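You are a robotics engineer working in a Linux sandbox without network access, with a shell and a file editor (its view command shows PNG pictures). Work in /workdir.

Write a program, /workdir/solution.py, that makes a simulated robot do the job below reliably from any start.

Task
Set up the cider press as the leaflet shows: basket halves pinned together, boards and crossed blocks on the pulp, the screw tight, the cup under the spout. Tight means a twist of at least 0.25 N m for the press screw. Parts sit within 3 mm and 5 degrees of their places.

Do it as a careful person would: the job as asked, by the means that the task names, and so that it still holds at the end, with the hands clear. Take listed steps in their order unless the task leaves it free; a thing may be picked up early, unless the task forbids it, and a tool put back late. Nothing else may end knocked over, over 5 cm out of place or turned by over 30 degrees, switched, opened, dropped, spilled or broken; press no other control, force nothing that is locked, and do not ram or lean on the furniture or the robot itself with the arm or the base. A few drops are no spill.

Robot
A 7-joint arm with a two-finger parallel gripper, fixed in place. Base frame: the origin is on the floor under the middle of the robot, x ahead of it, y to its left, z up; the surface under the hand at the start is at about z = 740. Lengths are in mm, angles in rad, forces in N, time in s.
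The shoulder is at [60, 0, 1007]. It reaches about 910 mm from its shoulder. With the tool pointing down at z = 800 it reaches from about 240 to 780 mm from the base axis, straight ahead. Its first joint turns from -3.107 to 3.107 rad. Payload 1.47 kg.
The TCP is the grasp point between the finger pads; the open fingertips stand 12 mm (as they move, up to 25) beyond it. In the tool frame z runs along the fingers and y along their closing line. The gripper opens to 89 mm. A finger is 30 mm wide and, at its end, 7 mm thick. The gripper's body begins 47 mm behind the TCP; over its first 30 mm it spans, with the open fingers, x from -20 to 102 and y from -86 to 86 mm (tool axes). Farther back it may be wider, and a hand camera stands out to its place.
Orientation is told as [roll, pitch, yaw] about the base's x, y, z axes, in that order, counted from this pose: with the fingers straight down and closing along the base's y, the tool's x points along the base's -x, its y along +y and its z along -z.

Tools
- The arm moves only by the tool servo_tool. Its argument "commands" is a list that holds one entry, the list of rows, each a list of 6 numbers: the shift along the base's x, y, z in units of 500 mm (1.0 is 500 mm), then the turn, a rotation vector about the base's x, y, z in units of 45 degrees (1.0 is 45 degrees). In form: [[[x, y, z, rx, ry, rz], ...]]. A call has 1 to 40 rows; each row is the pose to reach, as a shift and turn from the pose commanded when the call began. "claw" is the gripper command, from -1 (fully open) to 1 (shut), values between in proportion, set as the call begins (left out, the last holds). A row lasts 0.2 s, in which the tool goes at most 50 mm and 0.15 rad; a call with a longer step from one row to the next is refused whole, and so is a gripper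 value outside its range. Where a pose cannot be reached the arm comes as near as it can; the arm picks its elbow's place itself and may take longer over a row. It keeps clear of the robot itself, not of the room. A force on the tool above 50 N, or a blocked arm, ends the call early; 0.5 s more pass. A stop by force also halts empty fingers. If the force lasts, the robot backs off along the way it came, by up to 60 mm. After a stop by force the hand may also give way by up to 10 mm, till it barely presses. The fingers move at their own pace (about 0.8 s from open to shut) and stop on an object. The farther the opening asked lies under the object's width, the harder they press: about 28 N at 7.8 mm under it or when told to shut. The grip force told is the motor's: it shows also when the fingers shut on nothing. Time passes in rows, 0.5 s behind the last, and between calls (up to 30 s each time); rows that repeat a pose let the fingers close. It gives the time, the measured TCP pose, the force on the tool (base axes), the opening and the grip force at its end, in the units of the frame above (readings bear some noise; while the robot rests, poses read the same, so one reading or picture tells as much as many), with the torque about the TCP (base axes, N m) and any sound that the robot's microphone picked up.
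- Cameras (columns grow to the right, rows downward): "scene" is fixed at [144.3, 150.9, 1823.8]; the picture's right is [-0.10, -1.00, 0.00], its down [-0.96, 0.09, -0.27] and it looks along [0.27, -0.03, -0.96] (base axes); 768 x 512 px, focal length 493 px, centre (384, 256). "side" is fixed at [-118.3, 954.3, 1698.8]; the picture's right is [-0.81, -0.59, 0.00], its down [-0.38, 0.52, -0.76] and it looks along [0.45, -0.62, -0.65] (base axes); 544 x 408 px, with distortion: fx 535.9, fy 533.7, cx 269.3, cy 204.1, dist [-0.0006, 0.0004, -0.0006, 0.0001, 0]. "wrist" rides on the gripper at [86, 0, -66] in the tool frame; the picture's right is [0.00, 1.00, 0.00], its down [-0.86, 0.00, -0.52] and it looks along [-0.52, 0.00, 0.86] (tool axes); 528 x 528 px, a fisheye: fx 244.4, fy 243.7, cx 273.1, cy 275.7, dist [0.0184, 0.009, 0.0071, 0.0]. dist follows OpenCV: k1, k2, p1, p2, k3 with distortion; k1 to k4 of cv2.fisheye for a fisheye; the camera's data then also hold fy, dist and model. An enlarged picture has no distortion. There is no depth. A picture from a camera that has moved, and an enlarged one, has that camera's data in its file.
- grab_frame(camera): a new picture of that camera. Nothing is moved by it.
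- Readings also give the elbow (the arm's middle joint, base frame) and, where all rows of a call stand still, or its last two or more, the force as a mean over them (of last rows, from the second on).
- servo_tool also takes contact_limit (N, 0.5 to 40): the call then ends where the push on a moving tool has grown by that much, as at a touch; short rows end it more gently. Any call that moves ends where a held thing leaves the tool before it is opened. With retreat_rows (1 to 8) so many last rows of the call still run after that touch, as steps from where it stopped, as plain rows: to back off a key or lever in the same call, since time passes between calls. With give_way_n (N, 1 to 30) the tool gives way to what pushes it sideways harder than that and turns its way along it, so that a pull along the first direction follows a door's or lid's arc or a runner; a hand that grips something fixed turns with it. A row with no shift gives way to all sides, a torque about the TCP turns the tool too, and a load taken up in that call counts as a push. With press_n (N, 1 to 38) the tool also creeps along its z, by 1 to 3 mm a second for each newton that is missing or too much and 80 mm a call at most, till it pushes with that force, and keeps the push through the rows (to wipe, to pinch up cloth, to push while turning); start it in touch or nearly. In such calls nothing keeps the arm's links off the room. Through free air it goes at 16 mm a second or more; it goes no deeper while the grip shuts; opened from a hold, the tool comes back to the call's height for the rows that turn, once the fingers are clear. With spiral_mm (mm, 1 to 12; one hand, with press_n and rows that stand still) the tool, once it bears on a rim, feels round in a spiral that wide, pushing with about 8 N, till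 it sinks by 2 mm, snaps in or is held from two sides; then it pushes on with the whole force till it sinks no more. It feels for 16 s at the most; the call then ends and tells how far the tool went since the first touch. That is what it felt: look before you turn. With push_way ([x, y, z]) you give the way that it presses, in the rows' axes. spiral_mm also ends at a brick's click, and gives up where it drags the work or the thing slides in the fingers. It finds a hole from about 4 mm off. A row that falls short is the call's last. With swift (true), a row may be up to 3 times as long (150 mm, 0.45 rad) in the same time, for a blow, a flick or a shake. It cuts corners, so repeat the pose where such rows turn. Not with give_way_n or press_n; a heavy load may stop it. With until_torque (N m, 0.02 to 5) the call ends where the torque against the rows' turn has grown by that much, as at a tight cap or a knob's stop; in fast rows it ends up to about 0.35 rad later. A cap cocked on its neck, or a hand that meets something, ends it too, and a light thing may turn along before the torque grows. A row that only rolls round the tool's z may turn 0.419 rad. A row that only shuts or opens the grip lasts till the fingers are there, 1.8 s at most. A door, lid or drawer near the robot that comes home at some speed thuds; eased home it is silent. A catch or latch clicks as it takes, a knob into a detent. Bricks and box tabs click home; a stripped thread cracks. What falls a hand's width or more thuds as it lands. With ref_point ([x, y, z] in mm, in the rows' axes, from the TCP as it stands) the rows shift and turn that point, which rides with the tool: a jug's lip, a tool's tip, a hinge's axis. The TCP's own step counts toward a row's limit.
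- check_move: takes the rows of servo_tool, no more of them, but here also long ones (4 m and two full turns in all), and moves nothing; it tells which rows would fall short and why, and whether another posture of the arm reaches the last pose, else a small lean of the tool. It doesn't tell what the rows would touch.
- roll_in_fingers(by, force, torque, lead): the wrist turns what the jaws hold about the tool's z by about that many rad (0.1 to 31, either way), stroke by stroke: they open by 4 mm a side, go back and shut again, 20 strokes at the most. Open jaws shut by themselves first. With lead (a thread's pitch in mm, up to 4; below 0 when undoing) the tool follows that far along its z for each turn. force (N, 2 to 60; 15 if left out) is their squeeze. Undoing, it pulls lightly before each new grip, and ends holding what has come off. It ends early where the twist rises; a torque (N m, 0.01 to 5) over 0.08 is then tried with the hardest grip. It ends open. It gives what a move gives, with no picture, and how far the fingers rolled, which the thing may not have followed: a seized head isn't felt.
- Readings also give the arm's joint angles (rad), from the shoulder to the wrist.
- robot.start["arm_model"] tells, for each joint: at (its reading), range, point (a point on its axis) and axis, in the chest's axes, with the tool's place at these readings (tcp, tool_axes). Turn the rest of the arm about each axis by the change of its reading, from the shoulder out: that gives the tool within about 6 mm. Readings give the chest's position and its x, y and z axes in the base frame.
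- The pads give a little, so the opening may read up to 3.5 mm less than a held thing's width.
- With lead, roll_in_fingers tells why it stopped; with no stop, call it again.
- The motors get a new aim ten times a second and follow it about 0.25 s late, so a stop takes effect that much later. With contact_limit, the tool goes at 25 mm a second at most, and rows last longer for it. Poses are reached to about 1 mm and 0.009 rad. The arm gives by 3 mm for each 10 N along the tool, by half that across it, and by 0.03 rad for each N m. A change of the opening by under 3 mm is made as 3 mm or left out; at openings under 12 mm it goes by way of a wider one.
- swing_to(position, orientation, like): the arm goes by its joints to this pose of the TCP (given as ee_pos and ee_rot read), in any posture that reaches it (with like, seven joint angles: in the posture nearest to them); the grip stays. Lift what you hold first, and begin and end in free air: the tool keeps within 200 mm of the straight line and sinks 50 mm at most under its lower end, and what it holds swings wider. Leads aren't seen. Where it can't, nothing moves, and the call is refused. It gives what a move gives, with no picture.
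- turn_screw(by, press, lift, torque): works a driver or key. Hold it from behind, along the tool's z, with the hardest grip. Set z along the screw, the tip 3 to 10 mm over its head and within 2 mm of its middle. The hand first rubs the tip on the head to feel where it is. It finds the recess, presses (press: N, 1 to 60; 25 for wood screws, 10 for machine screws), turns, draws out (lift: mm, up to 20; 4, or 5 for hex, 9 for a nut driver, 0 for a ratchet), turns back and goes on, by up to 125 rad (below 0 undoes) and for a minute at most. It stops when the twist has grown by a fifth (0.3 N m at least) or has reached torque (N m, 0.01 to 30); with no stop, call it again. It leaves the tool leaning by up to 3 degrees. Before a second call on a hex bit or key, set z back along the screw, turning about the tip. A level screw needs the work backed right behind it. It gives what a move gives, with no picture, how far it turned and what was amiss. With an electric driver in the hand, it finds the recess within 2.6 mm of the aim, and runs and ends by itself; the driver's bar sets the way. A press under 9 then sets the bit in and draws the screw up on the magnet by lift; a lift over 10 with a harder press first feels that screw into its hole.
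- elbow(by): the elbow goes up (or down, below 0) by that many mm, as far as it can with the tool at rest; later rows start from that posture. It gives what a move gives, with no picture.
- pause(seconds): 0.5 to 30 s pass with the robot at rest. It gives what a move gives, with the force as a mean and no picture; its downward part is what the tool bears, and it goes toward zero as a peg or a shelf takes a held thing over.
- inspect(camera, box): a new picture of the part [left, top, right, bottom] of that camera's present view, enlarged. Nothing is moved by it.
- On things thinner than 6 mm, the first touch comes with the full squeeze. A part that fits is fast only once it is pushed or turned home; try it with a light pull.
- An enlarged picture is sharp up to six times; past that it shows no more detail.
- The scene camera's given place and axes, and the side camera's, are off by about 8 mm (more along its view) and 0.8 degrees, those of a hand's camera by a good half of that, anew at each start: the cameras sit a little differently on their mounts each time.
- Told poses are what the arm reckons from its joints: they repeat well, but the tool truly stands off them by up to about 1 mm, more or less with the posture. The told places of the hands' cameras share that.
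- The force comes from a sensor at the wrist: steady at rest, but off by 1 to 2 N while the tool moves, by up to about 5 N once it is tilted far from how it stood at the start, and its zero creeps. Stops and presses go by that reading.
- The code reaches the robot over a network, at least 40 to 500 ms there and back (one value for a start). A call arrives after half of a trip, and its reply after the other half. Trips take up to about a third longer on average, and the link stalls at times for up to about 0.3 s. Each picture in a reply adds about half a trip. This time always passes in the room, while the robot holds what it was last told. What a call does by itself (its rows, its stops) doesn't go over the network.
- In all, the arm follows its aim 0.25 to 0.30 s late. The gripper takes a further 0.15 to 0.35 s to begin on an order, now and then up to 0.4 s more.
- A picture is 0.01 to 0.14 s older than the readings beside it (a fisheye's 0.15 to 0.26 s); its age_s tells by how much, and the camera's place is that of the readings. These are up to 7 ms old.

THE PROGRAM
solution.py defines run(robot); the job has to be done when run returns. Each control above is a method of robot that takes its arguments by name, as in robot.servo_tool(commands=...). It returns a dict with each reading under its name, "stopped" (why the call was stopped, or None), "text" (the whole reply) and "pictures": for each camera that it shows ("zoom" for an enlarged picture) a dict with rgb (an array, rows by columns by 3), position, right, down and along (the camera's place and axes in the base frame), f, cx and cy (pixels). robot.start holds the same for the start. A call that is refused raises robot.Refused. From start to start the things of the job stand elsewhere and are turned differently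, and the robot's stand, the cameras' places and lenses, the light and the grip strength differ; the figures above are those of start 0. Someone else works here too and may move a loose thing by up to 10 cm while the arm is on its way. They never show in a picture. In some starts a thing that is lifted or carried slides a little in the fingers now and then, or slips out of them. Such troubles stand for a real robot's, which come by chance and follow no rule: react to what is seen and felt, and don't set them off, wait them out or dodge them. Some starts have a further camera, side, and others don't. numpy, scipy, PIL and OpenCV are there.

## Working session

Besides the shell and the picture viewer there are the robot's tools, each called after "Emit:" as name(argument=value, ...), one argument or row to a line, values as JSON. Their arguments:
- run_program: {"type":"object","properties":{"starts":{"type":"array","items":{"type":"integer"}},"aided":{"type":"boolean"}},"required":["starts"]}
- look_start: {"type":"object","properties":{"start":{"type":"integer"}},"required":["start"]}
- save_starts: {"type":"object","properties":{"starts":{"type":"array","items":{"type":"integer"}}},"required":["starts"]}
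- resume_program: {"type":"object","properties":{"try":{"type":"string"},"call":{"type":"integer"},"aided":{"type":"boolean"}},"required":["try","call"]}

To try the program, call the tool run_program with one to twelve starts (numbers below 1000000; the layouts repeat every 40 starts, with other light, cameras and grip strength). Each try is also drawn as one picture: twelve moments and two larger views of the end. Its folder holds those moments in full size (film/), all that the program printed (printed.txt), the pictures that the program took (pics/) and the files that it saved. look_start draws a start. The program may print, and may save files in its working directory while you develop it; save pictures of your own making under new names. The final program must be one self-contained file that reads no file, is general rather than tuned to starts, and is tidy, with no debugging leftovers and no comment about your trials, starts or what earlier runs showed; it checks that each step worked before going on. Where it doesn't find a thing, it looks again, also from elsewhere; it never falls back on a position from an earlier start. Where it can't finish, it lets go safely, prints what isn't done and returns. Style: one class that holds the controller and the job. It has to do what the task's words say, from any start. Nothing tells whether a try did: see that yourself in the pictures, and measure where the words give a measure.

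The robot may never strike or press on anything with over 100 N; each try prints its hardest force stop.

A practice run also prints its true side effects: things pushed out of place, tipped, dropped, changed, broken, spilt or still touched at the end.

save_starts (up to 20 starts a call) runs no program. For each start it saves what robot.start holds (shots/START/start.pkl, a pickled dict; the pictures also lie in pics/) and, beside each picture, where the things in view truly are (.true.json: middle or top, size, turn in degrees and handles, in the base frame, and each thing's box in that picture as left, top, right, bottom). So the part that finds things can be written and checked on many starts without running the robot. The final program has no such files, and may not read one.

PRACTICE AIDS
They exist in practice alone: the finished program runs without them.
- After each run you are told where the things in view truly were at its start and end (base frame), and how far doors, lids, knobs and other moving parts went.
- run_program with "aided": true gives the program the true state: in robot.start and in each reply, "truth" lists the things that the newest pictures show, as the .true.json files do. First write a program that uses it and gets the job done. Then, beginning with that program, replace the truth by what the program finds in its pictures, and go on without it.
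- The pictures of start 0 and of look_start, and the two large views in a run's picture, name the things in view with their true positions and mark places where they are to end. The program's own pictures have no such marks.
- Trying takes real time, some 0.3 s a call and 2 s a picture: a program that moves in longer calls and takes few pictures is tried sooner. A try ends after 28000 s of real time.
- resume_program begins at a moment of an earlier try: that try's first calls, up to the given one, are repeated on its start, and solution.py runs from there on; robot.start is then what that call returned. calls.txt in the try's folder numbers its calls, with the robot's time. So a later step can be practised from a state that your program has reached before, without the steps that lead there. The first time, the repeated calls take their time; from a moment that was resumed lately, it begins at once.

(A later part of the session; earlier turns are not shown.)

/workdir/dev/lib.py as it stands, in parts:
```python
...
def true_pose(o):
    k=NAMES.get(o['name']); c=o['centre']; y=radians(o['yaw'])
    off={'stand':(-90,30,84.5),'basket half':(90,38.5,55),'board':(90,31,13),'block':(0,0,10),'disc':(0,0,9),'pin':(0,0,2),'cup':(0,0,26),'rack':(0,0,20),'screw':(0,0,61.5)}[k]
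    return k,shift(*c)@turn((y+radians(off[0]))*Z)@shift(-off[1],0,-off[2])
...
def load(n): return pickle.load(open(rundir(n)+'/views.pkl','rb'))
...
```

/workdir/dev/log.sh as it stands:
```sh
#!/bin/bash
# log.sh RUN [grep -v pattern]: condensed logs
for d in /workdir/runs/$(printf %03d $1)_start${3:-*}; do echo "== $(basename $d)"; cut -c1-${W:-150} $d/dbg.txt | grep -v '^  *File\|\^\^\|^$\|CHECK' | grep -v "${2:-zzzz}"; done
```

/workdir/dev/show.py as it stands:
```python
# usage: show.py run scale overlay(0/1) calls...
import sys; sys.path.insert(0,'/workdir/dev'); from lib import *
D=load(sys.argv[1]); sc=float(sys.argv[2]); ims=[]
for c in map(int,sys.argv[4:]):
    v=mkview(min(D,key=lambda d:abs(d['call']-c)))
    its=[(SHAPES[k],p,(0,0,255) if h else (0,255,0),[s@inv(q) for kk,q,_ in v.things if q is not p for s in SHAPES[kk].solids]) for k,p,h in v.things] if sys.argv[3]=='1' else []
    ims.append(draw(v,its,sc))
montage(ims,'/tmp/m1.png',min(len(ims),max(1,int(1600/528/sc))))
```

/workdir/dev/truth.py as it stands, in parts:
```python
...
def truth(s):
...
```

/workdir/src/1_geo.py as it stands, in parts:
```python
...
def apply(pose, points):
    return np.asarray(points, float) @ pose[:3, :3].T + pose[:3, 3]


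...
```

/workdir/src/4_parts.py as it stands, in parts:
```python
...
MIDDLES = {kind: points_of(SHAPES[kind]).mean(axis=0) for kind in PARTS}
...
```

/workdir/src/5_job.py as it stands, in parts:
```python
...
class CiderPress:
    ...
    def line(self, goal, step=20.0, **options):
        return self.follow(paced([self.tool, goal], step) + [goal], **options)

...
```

View /workdir/start0/pics/000_scene.png

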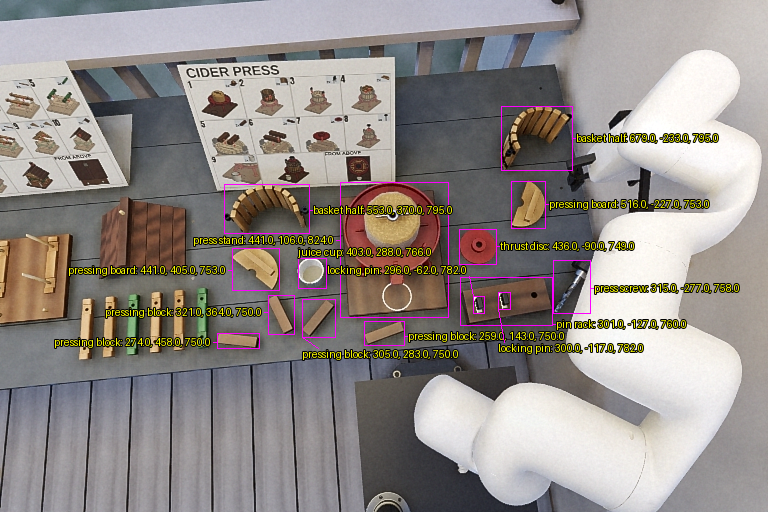

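```bash
cd /workdir && W=170 dev/log.sh 19 'cand\|doubt' 0 | awk '$1>=380' | head -70
```

```text
== 019_start0
382    track disc 0.99 1.0 219 [0.5 0.2 -0.0 | 0.0 -0.0 -0.0]
384    track disc 0.07 0.19 211 [1.9 -1.6 -0.0 | -0.0 0.0 0.0]
384 SETBACK the disc is not where it was
403 missing []
403 plan disc  [2.08]
403    grip disc [2.8 -4.9 35.1 | 15.7 -9.1 119.2] 42 2.08 to [0.0 0.0 225.0 | 0.0 0.0 0.0]
406    joints [ 1.19 -0.26 -1.12  0.   -0.41  0.    0.36]
411    track disc 0.95 0.87 224 [0.6 0.1 -0.0 | -0.0 -0.0 -0.0]
413    track disc 0.94 0.98 219 [0.2 -0.3 -0.0 | -0.0 -0.0 0.0]
415    gap 31.5 [0.5 0.  0.7]
416    track disc 0.91 0.76 203 [0.2 0.7 -0.0 | -0.0 -0.0 0.0]
416    bias [0.3 0.0 -0.4 | 0.0 -0.2 -0.0] E(-0.8 -0.7 -0.0) z-0.0 
420    held 0.92 1.0 203 [0.2 0.1 -0.6 | 0.1 0.4 -0.0] 31.5 T(0.6 -0.3 -0.1) M(0.4 0.0 -0.6) tilt 0/1
421    press 0.76 1170 [-0.2 -0.2 0.0 | 0.0 0.0 0.1]
423    held 0.9 0.98 203 [0.0 -0.0 0.0 | -0.1 -0.0 0.0] 31.5 T(0.6 0.8 -0.7) M(0.4 0.0 -0.6) tilt 0/0
424    press 0.75 1042 [0.1 -0.2 -0.0 | 0.0 0.0 -0.1]
426    held 0.9 0.97 201 [-0.2 0.0 -0.1 | 0.1 0.8 -0.0] 31.5 T(0.5 -0.2 -0.3) M(0.5 0.0 -0.8) tilt 0/0
426    short 0.5 [-0.4 -0.1  2.2] E(0.3 -1.2 0.5) z225.5
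429    press 0.77 1082 [-0.1 0.0 0.0 | 0.0 0.0 0.1]
430    track disc 0.9 1.0 220 [0.2 -0.4 -0.0 | -0.0 -0.0 0.0]
430    seated [0.2 -0.4 -0.0 | -0.0 -0.0 0.0] E(0.2 -0.3 -0.1) z224.9
430 plan screw  [inf]
430    grip screw [-12.5 3.0 72.0 | -120.1 14.2 120.1] 25 6.13 to [436.5 -243.5 746.1 | -22.2 78.7 48.7]
431    route 1210.0 -31 81
433    route 1210.0 -45 47
435    track screw 0.8 0.89 168 [3.1 -2.1 1.1 | -1.2 -1.6 0.7]
437    track screw 0.8 0.93 163 [-0.9 0.8 -0.1 | 0.3 0.5 0.2]
439    gap 11.7 [-0.4 -0.2  0.9]
440    track screw 0.81 1.0 150 [-1.8 0.4 0.7 | 0.3 1.1 0.1]
440    bias [0.7 0.0 -1.3 | 0.0 -0.4 0.0] E(-0.4 -1.3 1.1) z5.6 
441    route 1210.0 -59 70
444    held 0.86 0.96 151 [-0.1 -0.0 -0.2 | -0.0 -0.3 -0.0] 11.7 T(0.4 1.7 0.5) M(-0.1 -0.0 -0.2) tilt 79/79
446    held 0.88 0.93 151 [-0.2 -0.0 0.2 | -0.0 -0.0 0.0] 11.7 T(0.2 1.0 0.8) M(-0.3 -0.1 -0.0) tilt 79/79
447    stop stopped in row 8: the force on the tool changed by of 8 [1.2 -0.2 -0.9 | 0.1 0.4 0.4] [-0.4  0.2  0.8]
448    held 0.86 0.93 151 [-0.1 -0.0 -0.2 | 0.0 -0.5 -0.0] 11.7 T(0.5 1.3 0.6) M(-0.5 -0.1 -0.3) tilt 79/79
448    short 0.8 [-0.4  0.2  0.8] E(-0.6 -0.4 1.7) z6.9
451    track screw 0.86 1.0 165 [1.3 -0.3 0.6 | 0.2 -0.7 1.0]
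451    seated [0.5 -0.2 0.8 | 0.2 -0.7 1.0] E(-0.0 -0.6 1.4) z5.7
451 plan screw  [1.73]
451    grip screw [-7.1 1.8 120.6 | -70.4 9.0 151.0] 68 1.73 to [0.0 0.0 167.0 | 0.0 0.0 0.0]
459    track screw 0.84 0.75 102 [-1.8 1.8 0.3 | 0.9 1.3 -0.0]
461    track screw 0.88 0.83 91 [-0.0 -0.6 -0.7 | -0.2 0.4 0.2]
463    gap 51.9 [ 0.1 -0.3  0.8]
464    track screw 0.83 0.79 73 [-18.4 4.0 2.1 | 2.2 9.5 0.2]
464    bias [-0.1 0.0 0.1 | 0.0 0.4 0.0] E(0.3 -0.8 12.9) z32.1 
469    held 0.91 0.34 73 [0.4 -0.1 -0.3 | -0.1 -0.1 0.0] 51.9 T(-1.9 -0.3 -0.6) M(0.3 -0.0 -0.3) tilt 13/0
470    press 0.64 467 [-0.7 0.9 -0.0 | 0.0 0.0 -0.1]
472    held 0.91 0.61 73 [0.4 -0.1 -0.3 | -0.1 -0.2 0.0] 51.9 T(-1.6 -0.5 0.1) M(0.3 -0.1 -0.5) tilt 13/0
473    press 0.62 437 [-0.1 -0.4 0.0 | 0.0 0.0 -0.0]
474    stop stopped in row 14: the force on the tool changed b of 40 [55.4 -1.3 -33.3 | 0.3 0.3 0.2] [ 0.1 -0.1  1.2]
475    held 0.48 0.69 73 [-7.3 -0.0 3.4 | -0.0 -0.4 0.0] 51.9 T(-5.6 -0.6 0.4) M(-7.3 -0.0 2.6) tilt 16/0
475    short 66.1 [ 0.1 -0.1  1.2] E(-3.8 10.1 4.6) z233.1
477    held 0.51 0.74 72 [-7.4 0.0 3.5 | 0.0 -0.2 -0.0] 51.9 T(-5.7 -0.3 0.2) M(-7.3 0.0 2.8) tilt 16/0
478    press 0.56 462 [0.2 0.2 0.0 | 0.0 0.0 0.2]
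479    stop stopped in row 20: the force on the tool changed b of 40 [44.8 -1.5 -26.4 | -0.1 -0.2 -0.2] [ 0.  -0.1  1.2]
480    held 0.72 0.55 75 [2.6 0.0 -3.9 | 0.0 -1.8 -0.0] 51.9 T(-6.0 0.2 0.0) M(-5.9 0.0 -2.8) tilt 16/2
480    short 62.1 [ 0.  -0.1  1.2] E(-4.2 14.7 0.5) z229.1
482    held 0.84 0.4 74 [-0.3 -0.0 -0.4 | -0.0 -0.0 0.0] 51.9 T(-6.7 0.1 -0.4) M(-6.3 0.0 -3.1) tilt 18/0
483    press 0.53 386 [-0.5 -0.1 0.0 | 0.0 0.0 -0.0]
484    stop stopped in row 17: the force on the tool changed b of 40 [51.2 -0.3 -28.0 | 0.2 0.0 0.4] [-0.1 -0.1  1.1]
485    held 0.88 0.33 74 [-0.1 -0.0 -0.5 | -0.0 -0.0 -0.0] 51.9 T(-6.3 -0.2 0.3) M(-6.0 0.0 -3.3) tilt 18/0
485    short 61.0 [-0.1 -0.1  1.1] E(-4.7 14.6 0.4) z227.9
487    held 0.85 0.38 74 [-0.3 -0.0 -0.4 | -0.0 0.0 0.0] 51.9 T(-6.5 0.1 0.2) M(-6.2 0.0 -3.1) tilt 18/0
488    press 0.56 370 [0.1 0.1 0.0 | 0.0 0.0 -0.2]
489    stop stopped in row 17: the force on the tool changed b of 40 [51.4 -1.3 -28.1 | -0.2 -0.1 0.1] [ 0.  -0.4  1.3]
490    held 0.86 0.38 74 [0.2 -0.0 -0.6 | 0.0 -0.1 -0.0] 51.9 T(-5.5 -0.2 -0.3) M(-5.8 0.0 -3.4) tilt 18/0
490    short 61.1 [ 0.  -0.4  1.3] E(-4.5 14.6 -0.5) z228.0
492    held 0.88 0.35 74 [-0.4 0.0 -0.3 | -0.0 0.0 0.0] 51.9 T(-5.8 -0.5 -0.7) M(-6.3 0.0 -3.1) tilt 18/0
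493    press 0.63 368 [-0.1 0.3 0.0 | 0.0 0.0 0.1]
```

```bash
cd /workdir && W=170 dev/log.sh 19 'cand\|doubt' 1 | head -40
```

```text
== 019_start1
  0 stand 0.6
  3 stand 0.48
 14 calibration [-1.14  0.6   8.4 ] [2.46 2.94 2.43] [0.95 0.86 0.96 0.89 0.96] [0.34 0.32 0.25 0.49 0.29]
 14 bench 0.32 [553.03 -97.68 740.     0.    -0.     0.79] leaflet 0.88 [430.32 410.66  -0.     0.     0.    -0.02]
 86    joints [ 0.8   0.05 -0.88  0.01  0.1  -0.05 -0.07]
145 missing ['rack', 'basket half', 'pin', 'screw']
145 plan basket half  [1.23 1.2 ]
145    grip basket half [62.6 -23.3 111.9 | 14.1 10.3 -107.0] 24 1.23 to [-0.2 0.0 84.0 | 0.0 0.0 0.0]
150    track basket half 0.82 0.72 298 [-0.5 0.4 0.0 | -0.0 0.0 -0.0]
152    track basket half 0.79 0.65 275 [0.1 0.1 0.0 | 0.0 -0.0 -0.0]
154    gap 13.2 [0.3 0.6 0.5]
155    track basket half 0.7 0.59 273 [0.8 1.6 0.0 | 0.0 0.0 -0.9]
155    bias [-0.2 -0.1 0.7 | -0.4 0.5 -0.2] E(0.5 0.4 -1.0) z0.0 
156    stop stopped in row 7: the held thing left the tool; th of 7 [0.7 0.3 -1.5 | 0.1 0.1 -0.1] [0.  0.3 0.4]
156 SETBACK the basket half did not come up
157 SETBACK the basket half has slipped out
228    joints [ 0.78  0.05 -0.85  0.01  0.1  -0.04 -0.08]
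271 missing ['rack', 'pin', 'screw']
271 plan basket half  [1.23 1.2  1.35 1.32]
271    grip basket half [62.6 -23.3 111.9 | 14.1 10.3 -107.0] 24 1.32 to [0.2 0.0 84.0 | 0.0 0.0 180.0]
275    joints [ 0.3   0.08 -0.6  -0.01  0.54  0.03 -0.22]
276    track basket half 0.84 0.87 296 [-0.6 -1.0 0.0 | 0.0 0.0 0.0]
278    track basket half 0.79 0.77 284 [0.2 0.4 0.0 | 0.0 -0.0 -0.1]
280    gap 13.2 [0.7 1.8 0.8]
281    track basket half 0.6 0.66 278 [0.0 0.3 0.0 | 0.0 0.0 0.0]
281 SETBACK the basket half is not where it was
300    joints [-0.54  0.14  0.92  0.02 -0.47 -0.09  0.25]
387    joints [ 0.81  0.05 -0.89  0.01  0.11 -0.04 -0.08]
473 missing ['rack', 'basket half', 'block', 'pin', 'screw']
473 plan basket half  [1.23 1.2 ]
473    grip basket half [62.6 -23.3 111.9 | 14.1 10.3 -107.0] 24 1.23 to [-0.2 0.0 84.0 | 0.0 0.0 0.0]
474    TEXT heard: thud
479    track basket half 0.82 0.75 295 [-0.3 0.2 0.0 | -0.0 0.0 -0.1]
481    track basket half 0.78 0.62 287 [0.1 0.3 0.0 | 0.0 0.0 -0.0]
483    gap 13.2 [-0.2  0.5  0.4]
484    track basket half 0.75 0.56 272 [1.1 1.1 0.0 | 0.0 0.0 -0.9]
484    bias [-0.1 -0.1 0.6 | -0.2 0.3 -0.1] E(1.3 0.0 0.0) z0.0 
487    joints [ 0.65  0.11 -0.84 -0.    0.26 -0.01 -0.18]
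489    held 0.75 0.94 265 [-0.2 0.0 0.1 | 0.1 0.2 0.0] 13.2 T(-1.6 -0.6 -0.3) M(0.0 -0.0 0.1) tilt 1/0
```

```bash
cd /workdir && python3 dev/show.py 19_0 1 1 459 461 464 469 472 475
```

```text
(no output)
```

View /tmp/m1.png

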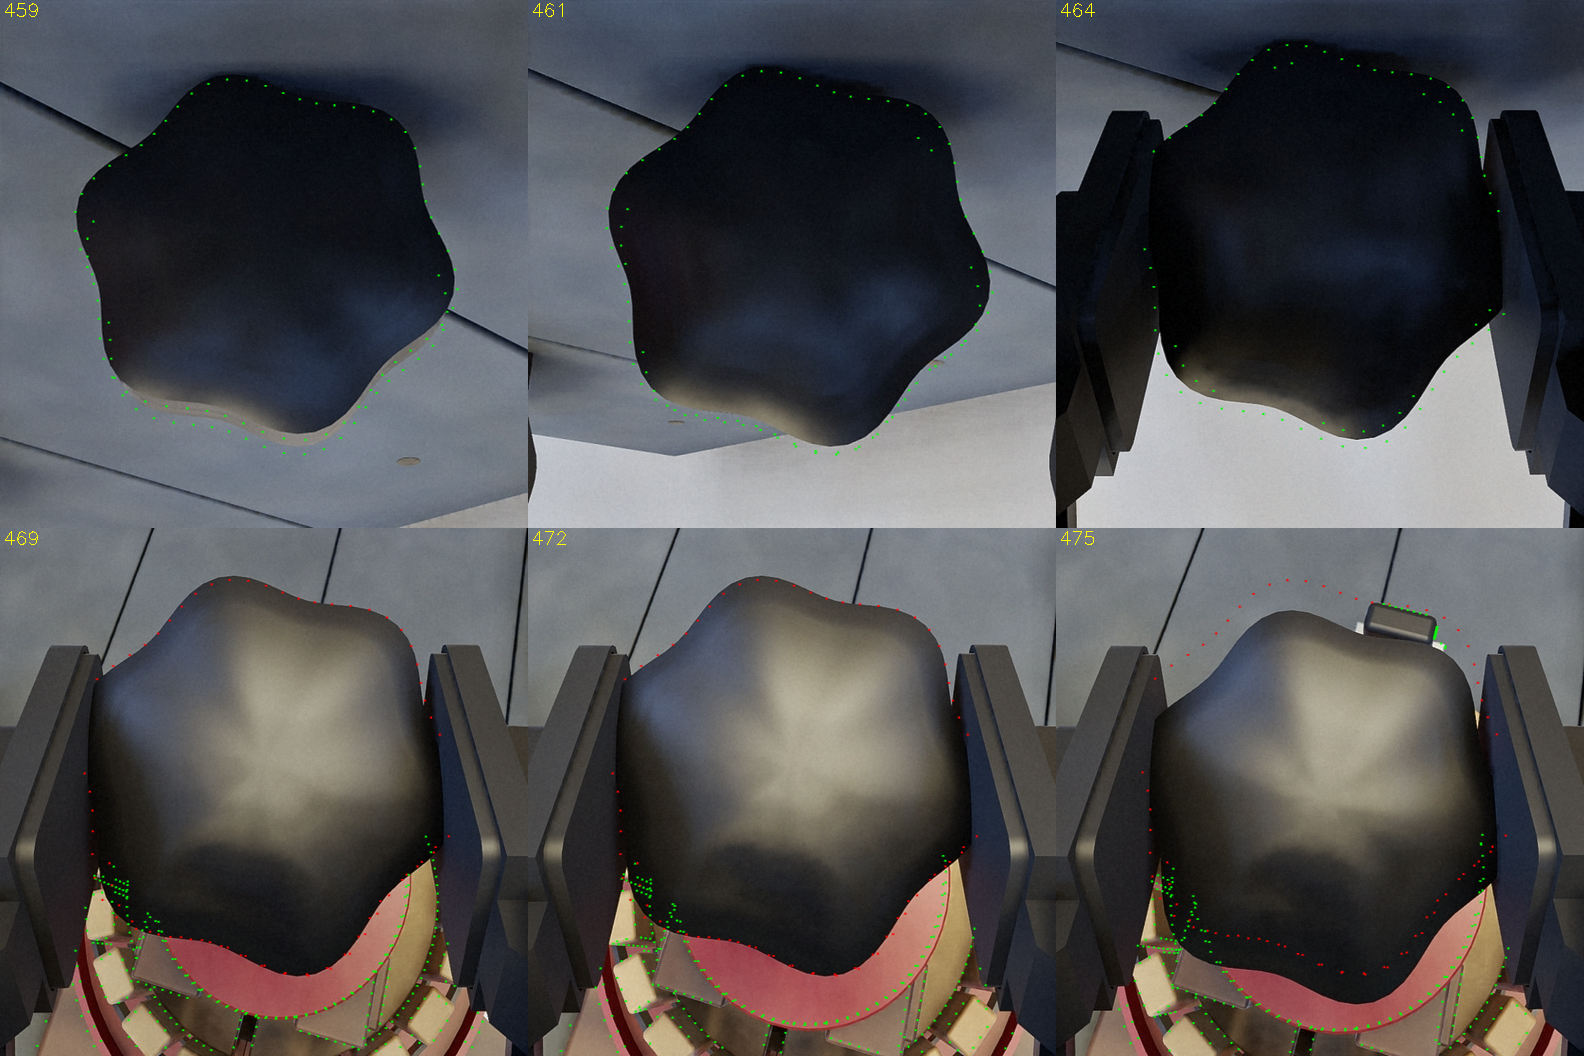

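```bash
cd /workdir && cat > /tmp/spread.py <<'EOF1'
import sys; sys.path.insert(0,'/workdir/dev'); from lib import *
W=pickle.load(open('/workdir/dev/worlds.pkl','rb'))
im=np.full((900,1300,3),255,np.uint8)
cols={'rack':(0,0,0),'basket half':(0,140,255),'board':(0,200,200),'disc':(0,0,255),'cup':(0,200,0),'block':(120,60,20),'pin':(200,200,200),'screw':(255,0,255)}
for s,w in W.items():
    S=w['stand']; a=S[:3,0]*np.sign(S[:3,0]@(S[:3,3]-[60,0,0])); l=np.cross(Z,a)
    f=lambda p:(int(650-(p-S[:3,3])@l),int(400-(p-S[:3,3])@a))
    for k,p in w['things']: cv2.circle(im,f(apply(p,MIDDLES[k])),4,cols[k],-1)
    cv2.drawMarker(im,f(np.array([60,0,740.])),(0,0,0))
for v in range(-600,601,100): cv2.line(im,(650+v,0),(650+v,900),(220,220,220)); cv2.line(im,(0,400+v),(1300,400+v),(220,220,220))
cv2.circle(im,(650,400),102,(0,0,255),1)
cv2.imwrite('/tmp/m2.png',im)
D=load('19_1'); c=[d['call'] for d in D if d['picture'].get('model')=='fisheye'][:7]; print(c)
EOF1
python3 /tmp/spread.py; python3 dev/show.py 19_1 1 0 3 17 40 60 
```

```text
[3, 16, 40, 55, 66, 87, 104]
```

View /tmp/m2.png

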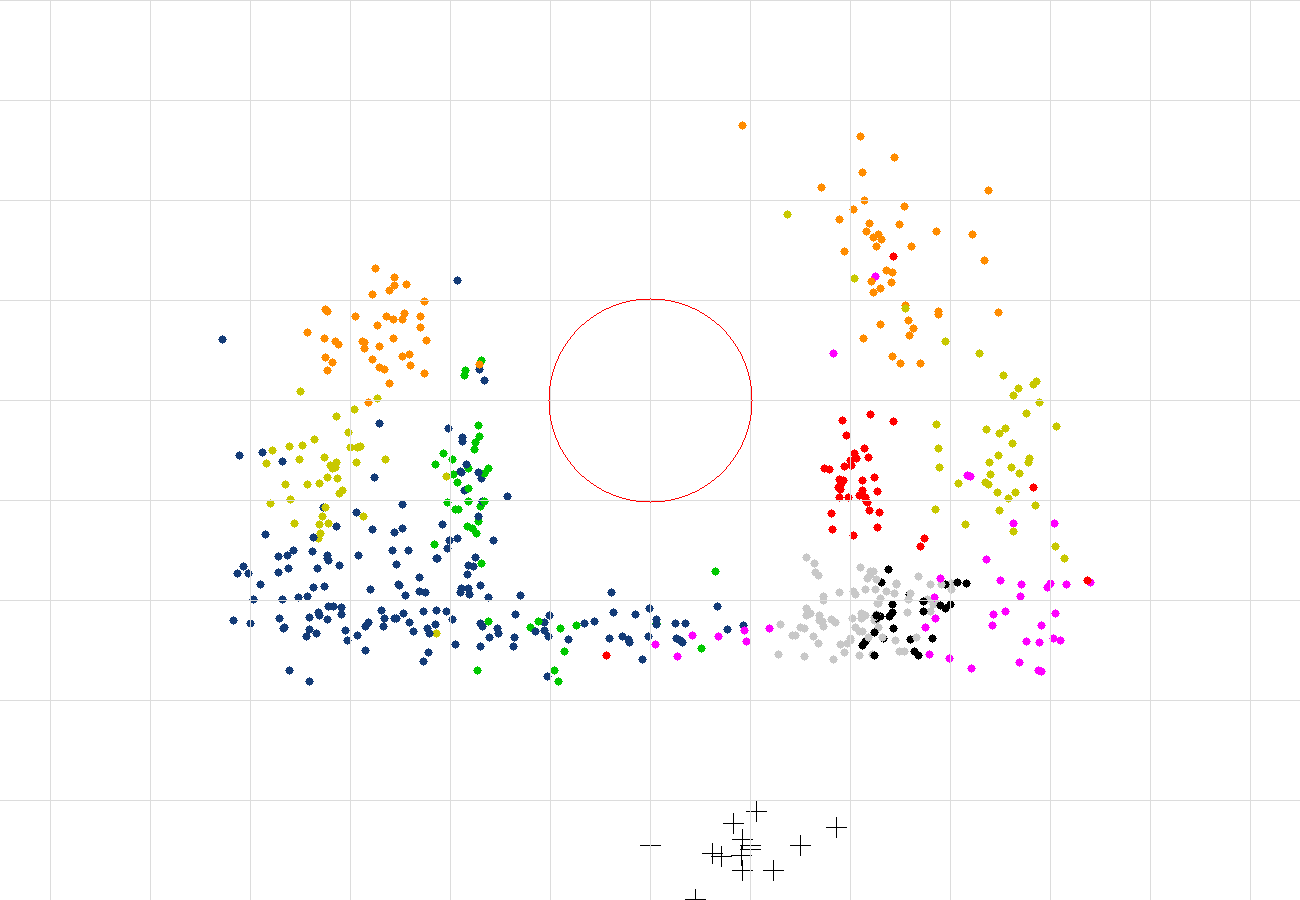

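```bash
cd /workdir && python3 dev/show.py 19_1 1 0 16 40 55 && python3 -c "
import sys; sys.path.insert(0,'/workdir/dev'); from lib import *
D=load('19_1')
for d in D[8:12]: p=d['picture']; print(d['call'],cv2.imdecode(d['rgb'],1).shape,{k:p[k] for k in p if k in('f','cx','cy','fy','along','age_s')})
"
```

```text
18 (528, 528, 3) {'along': array([-0.01,  0.  , -1.  ]), 'f': 692.2, 'cx': -131.7, 'cy': 773.1, 'age_s': 0.18}
19 (528, 528, 3) {'along': array([-0.01,  0.  , -1.  ]), 'f': 712.7, 'cx': -110.8, 'cy': 696.1, 'age_s': 0.171}
20 (528, 528, 3) {'along': array([-0.01,  0.  , -1.  ]), 'f': 680.7, 'cx': -130.6, 'cy': 728.4, 'age_s': 0.196}
21 (528, 528, 3) {'along': array([-0.01,  0.  , -1.  ]), 'f': 921.7, 'cx': -73.9, 'cy': 300.5, 'age_s': 0.184}
```

View /tmp/m1.png

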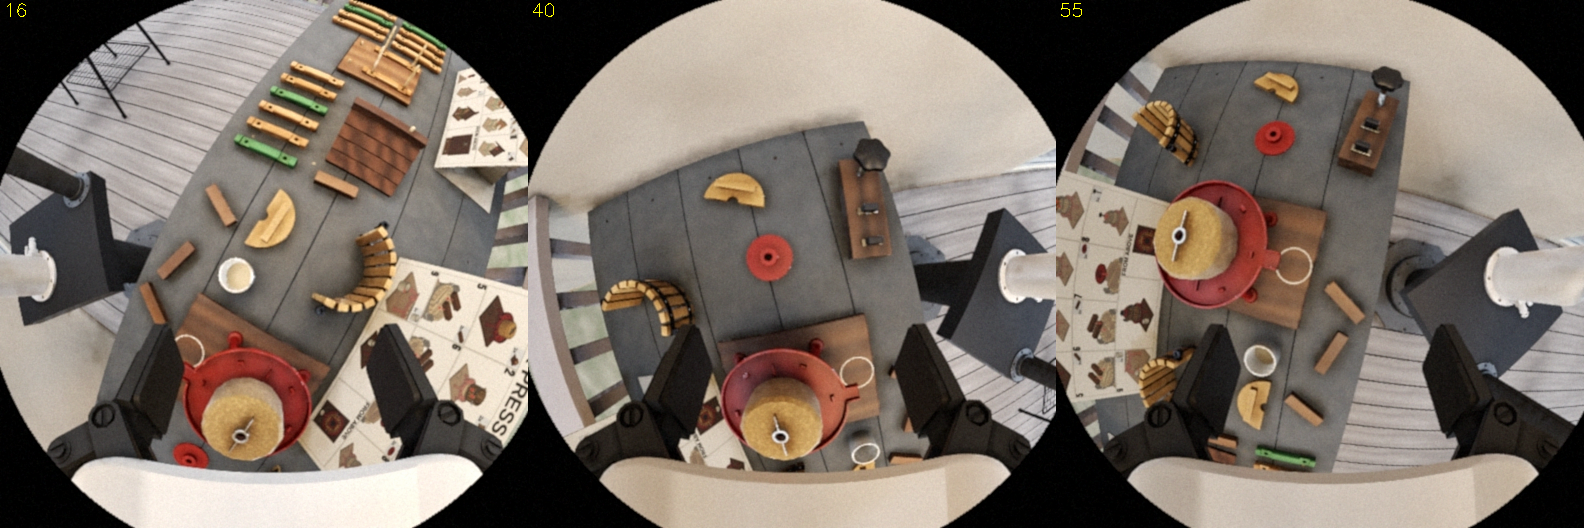

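```bash
cd /workdir && cat > /tmp/sc.py <<'EOF1'
import sys; sys.path.insert(0,'/workdir/dev'); from lib import *
for s in range(40):
    T=truth(s); r=[true_pose(o)[1] for o in T if o['name']=='pin rack']; sc=[o for o in T if o['name']=='press screw']
    if r and sc and sc[0]['tilt']<20: print(s,apply(inv(r[0]),sc[0]['centre']).round(1),sc[0]['tilt'],[apply(inv(r[0]),o['centre']).round(1).tolist() for o in T if o['name']=='locking pin'], {o['tilt'] for o in T if o['name']=='locking pin'})
EOF1
python3 /tmp/sc.py; grep -c cand runs/019_*/dbg.txt; cat runs/019_start1/printed.txt | head -20; ls runs/019_start1
```

```text
1 [60.2 -0.5 61. ] 0 [[-65.0, -1.0, 42.0], [-10.0, -0.2, 42.0]] {0}
3 [60.1 -0.  61. ] 0 [[-65.1, -0.9, 42.0], [-9.9, -0.3, 42.0]] {0}
5 [60.  0. 61.] 0 [[-65.0, -0.1, 42.0], [-10.0, -0.2, 42.0]] {0}
12 [60.1  1.  61. ] 0 [[-65.1, -0.6, 42.0], [-10.0, 0.9, 42.0]] {0}
19 [60.  -0.1 61. ] 0 [[-65.0, 0.1, 42.0], [-10.0, 0.0, 42.0]] {0}
28 [60.3 -0.3 61. ] 0 [[-65.3, 0.0, 42.0], [-10.0, -0.5, 42.0]] {0}
32 [59.2  0.3 61. ] 0 [[-65.5, -0.1, 42.0], [-10.4, 0.1, 42.0]] {0}
33 [60.4  0.7 61. ] 0 [[-64.2, 1.1, 42.0], [-9.8, 0.7, 42.0]] {0}
runs/019_start0/dbg.txt:66
runs/019_start1/dbg.txt:451
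runs/019_start2/dbg.txt:213
runs/019_start5/dbg.txt:450
calls.txt
dbg.txt
film
film.png
pics
printed.txt
solution.py
states.pkl
views.pkl
```

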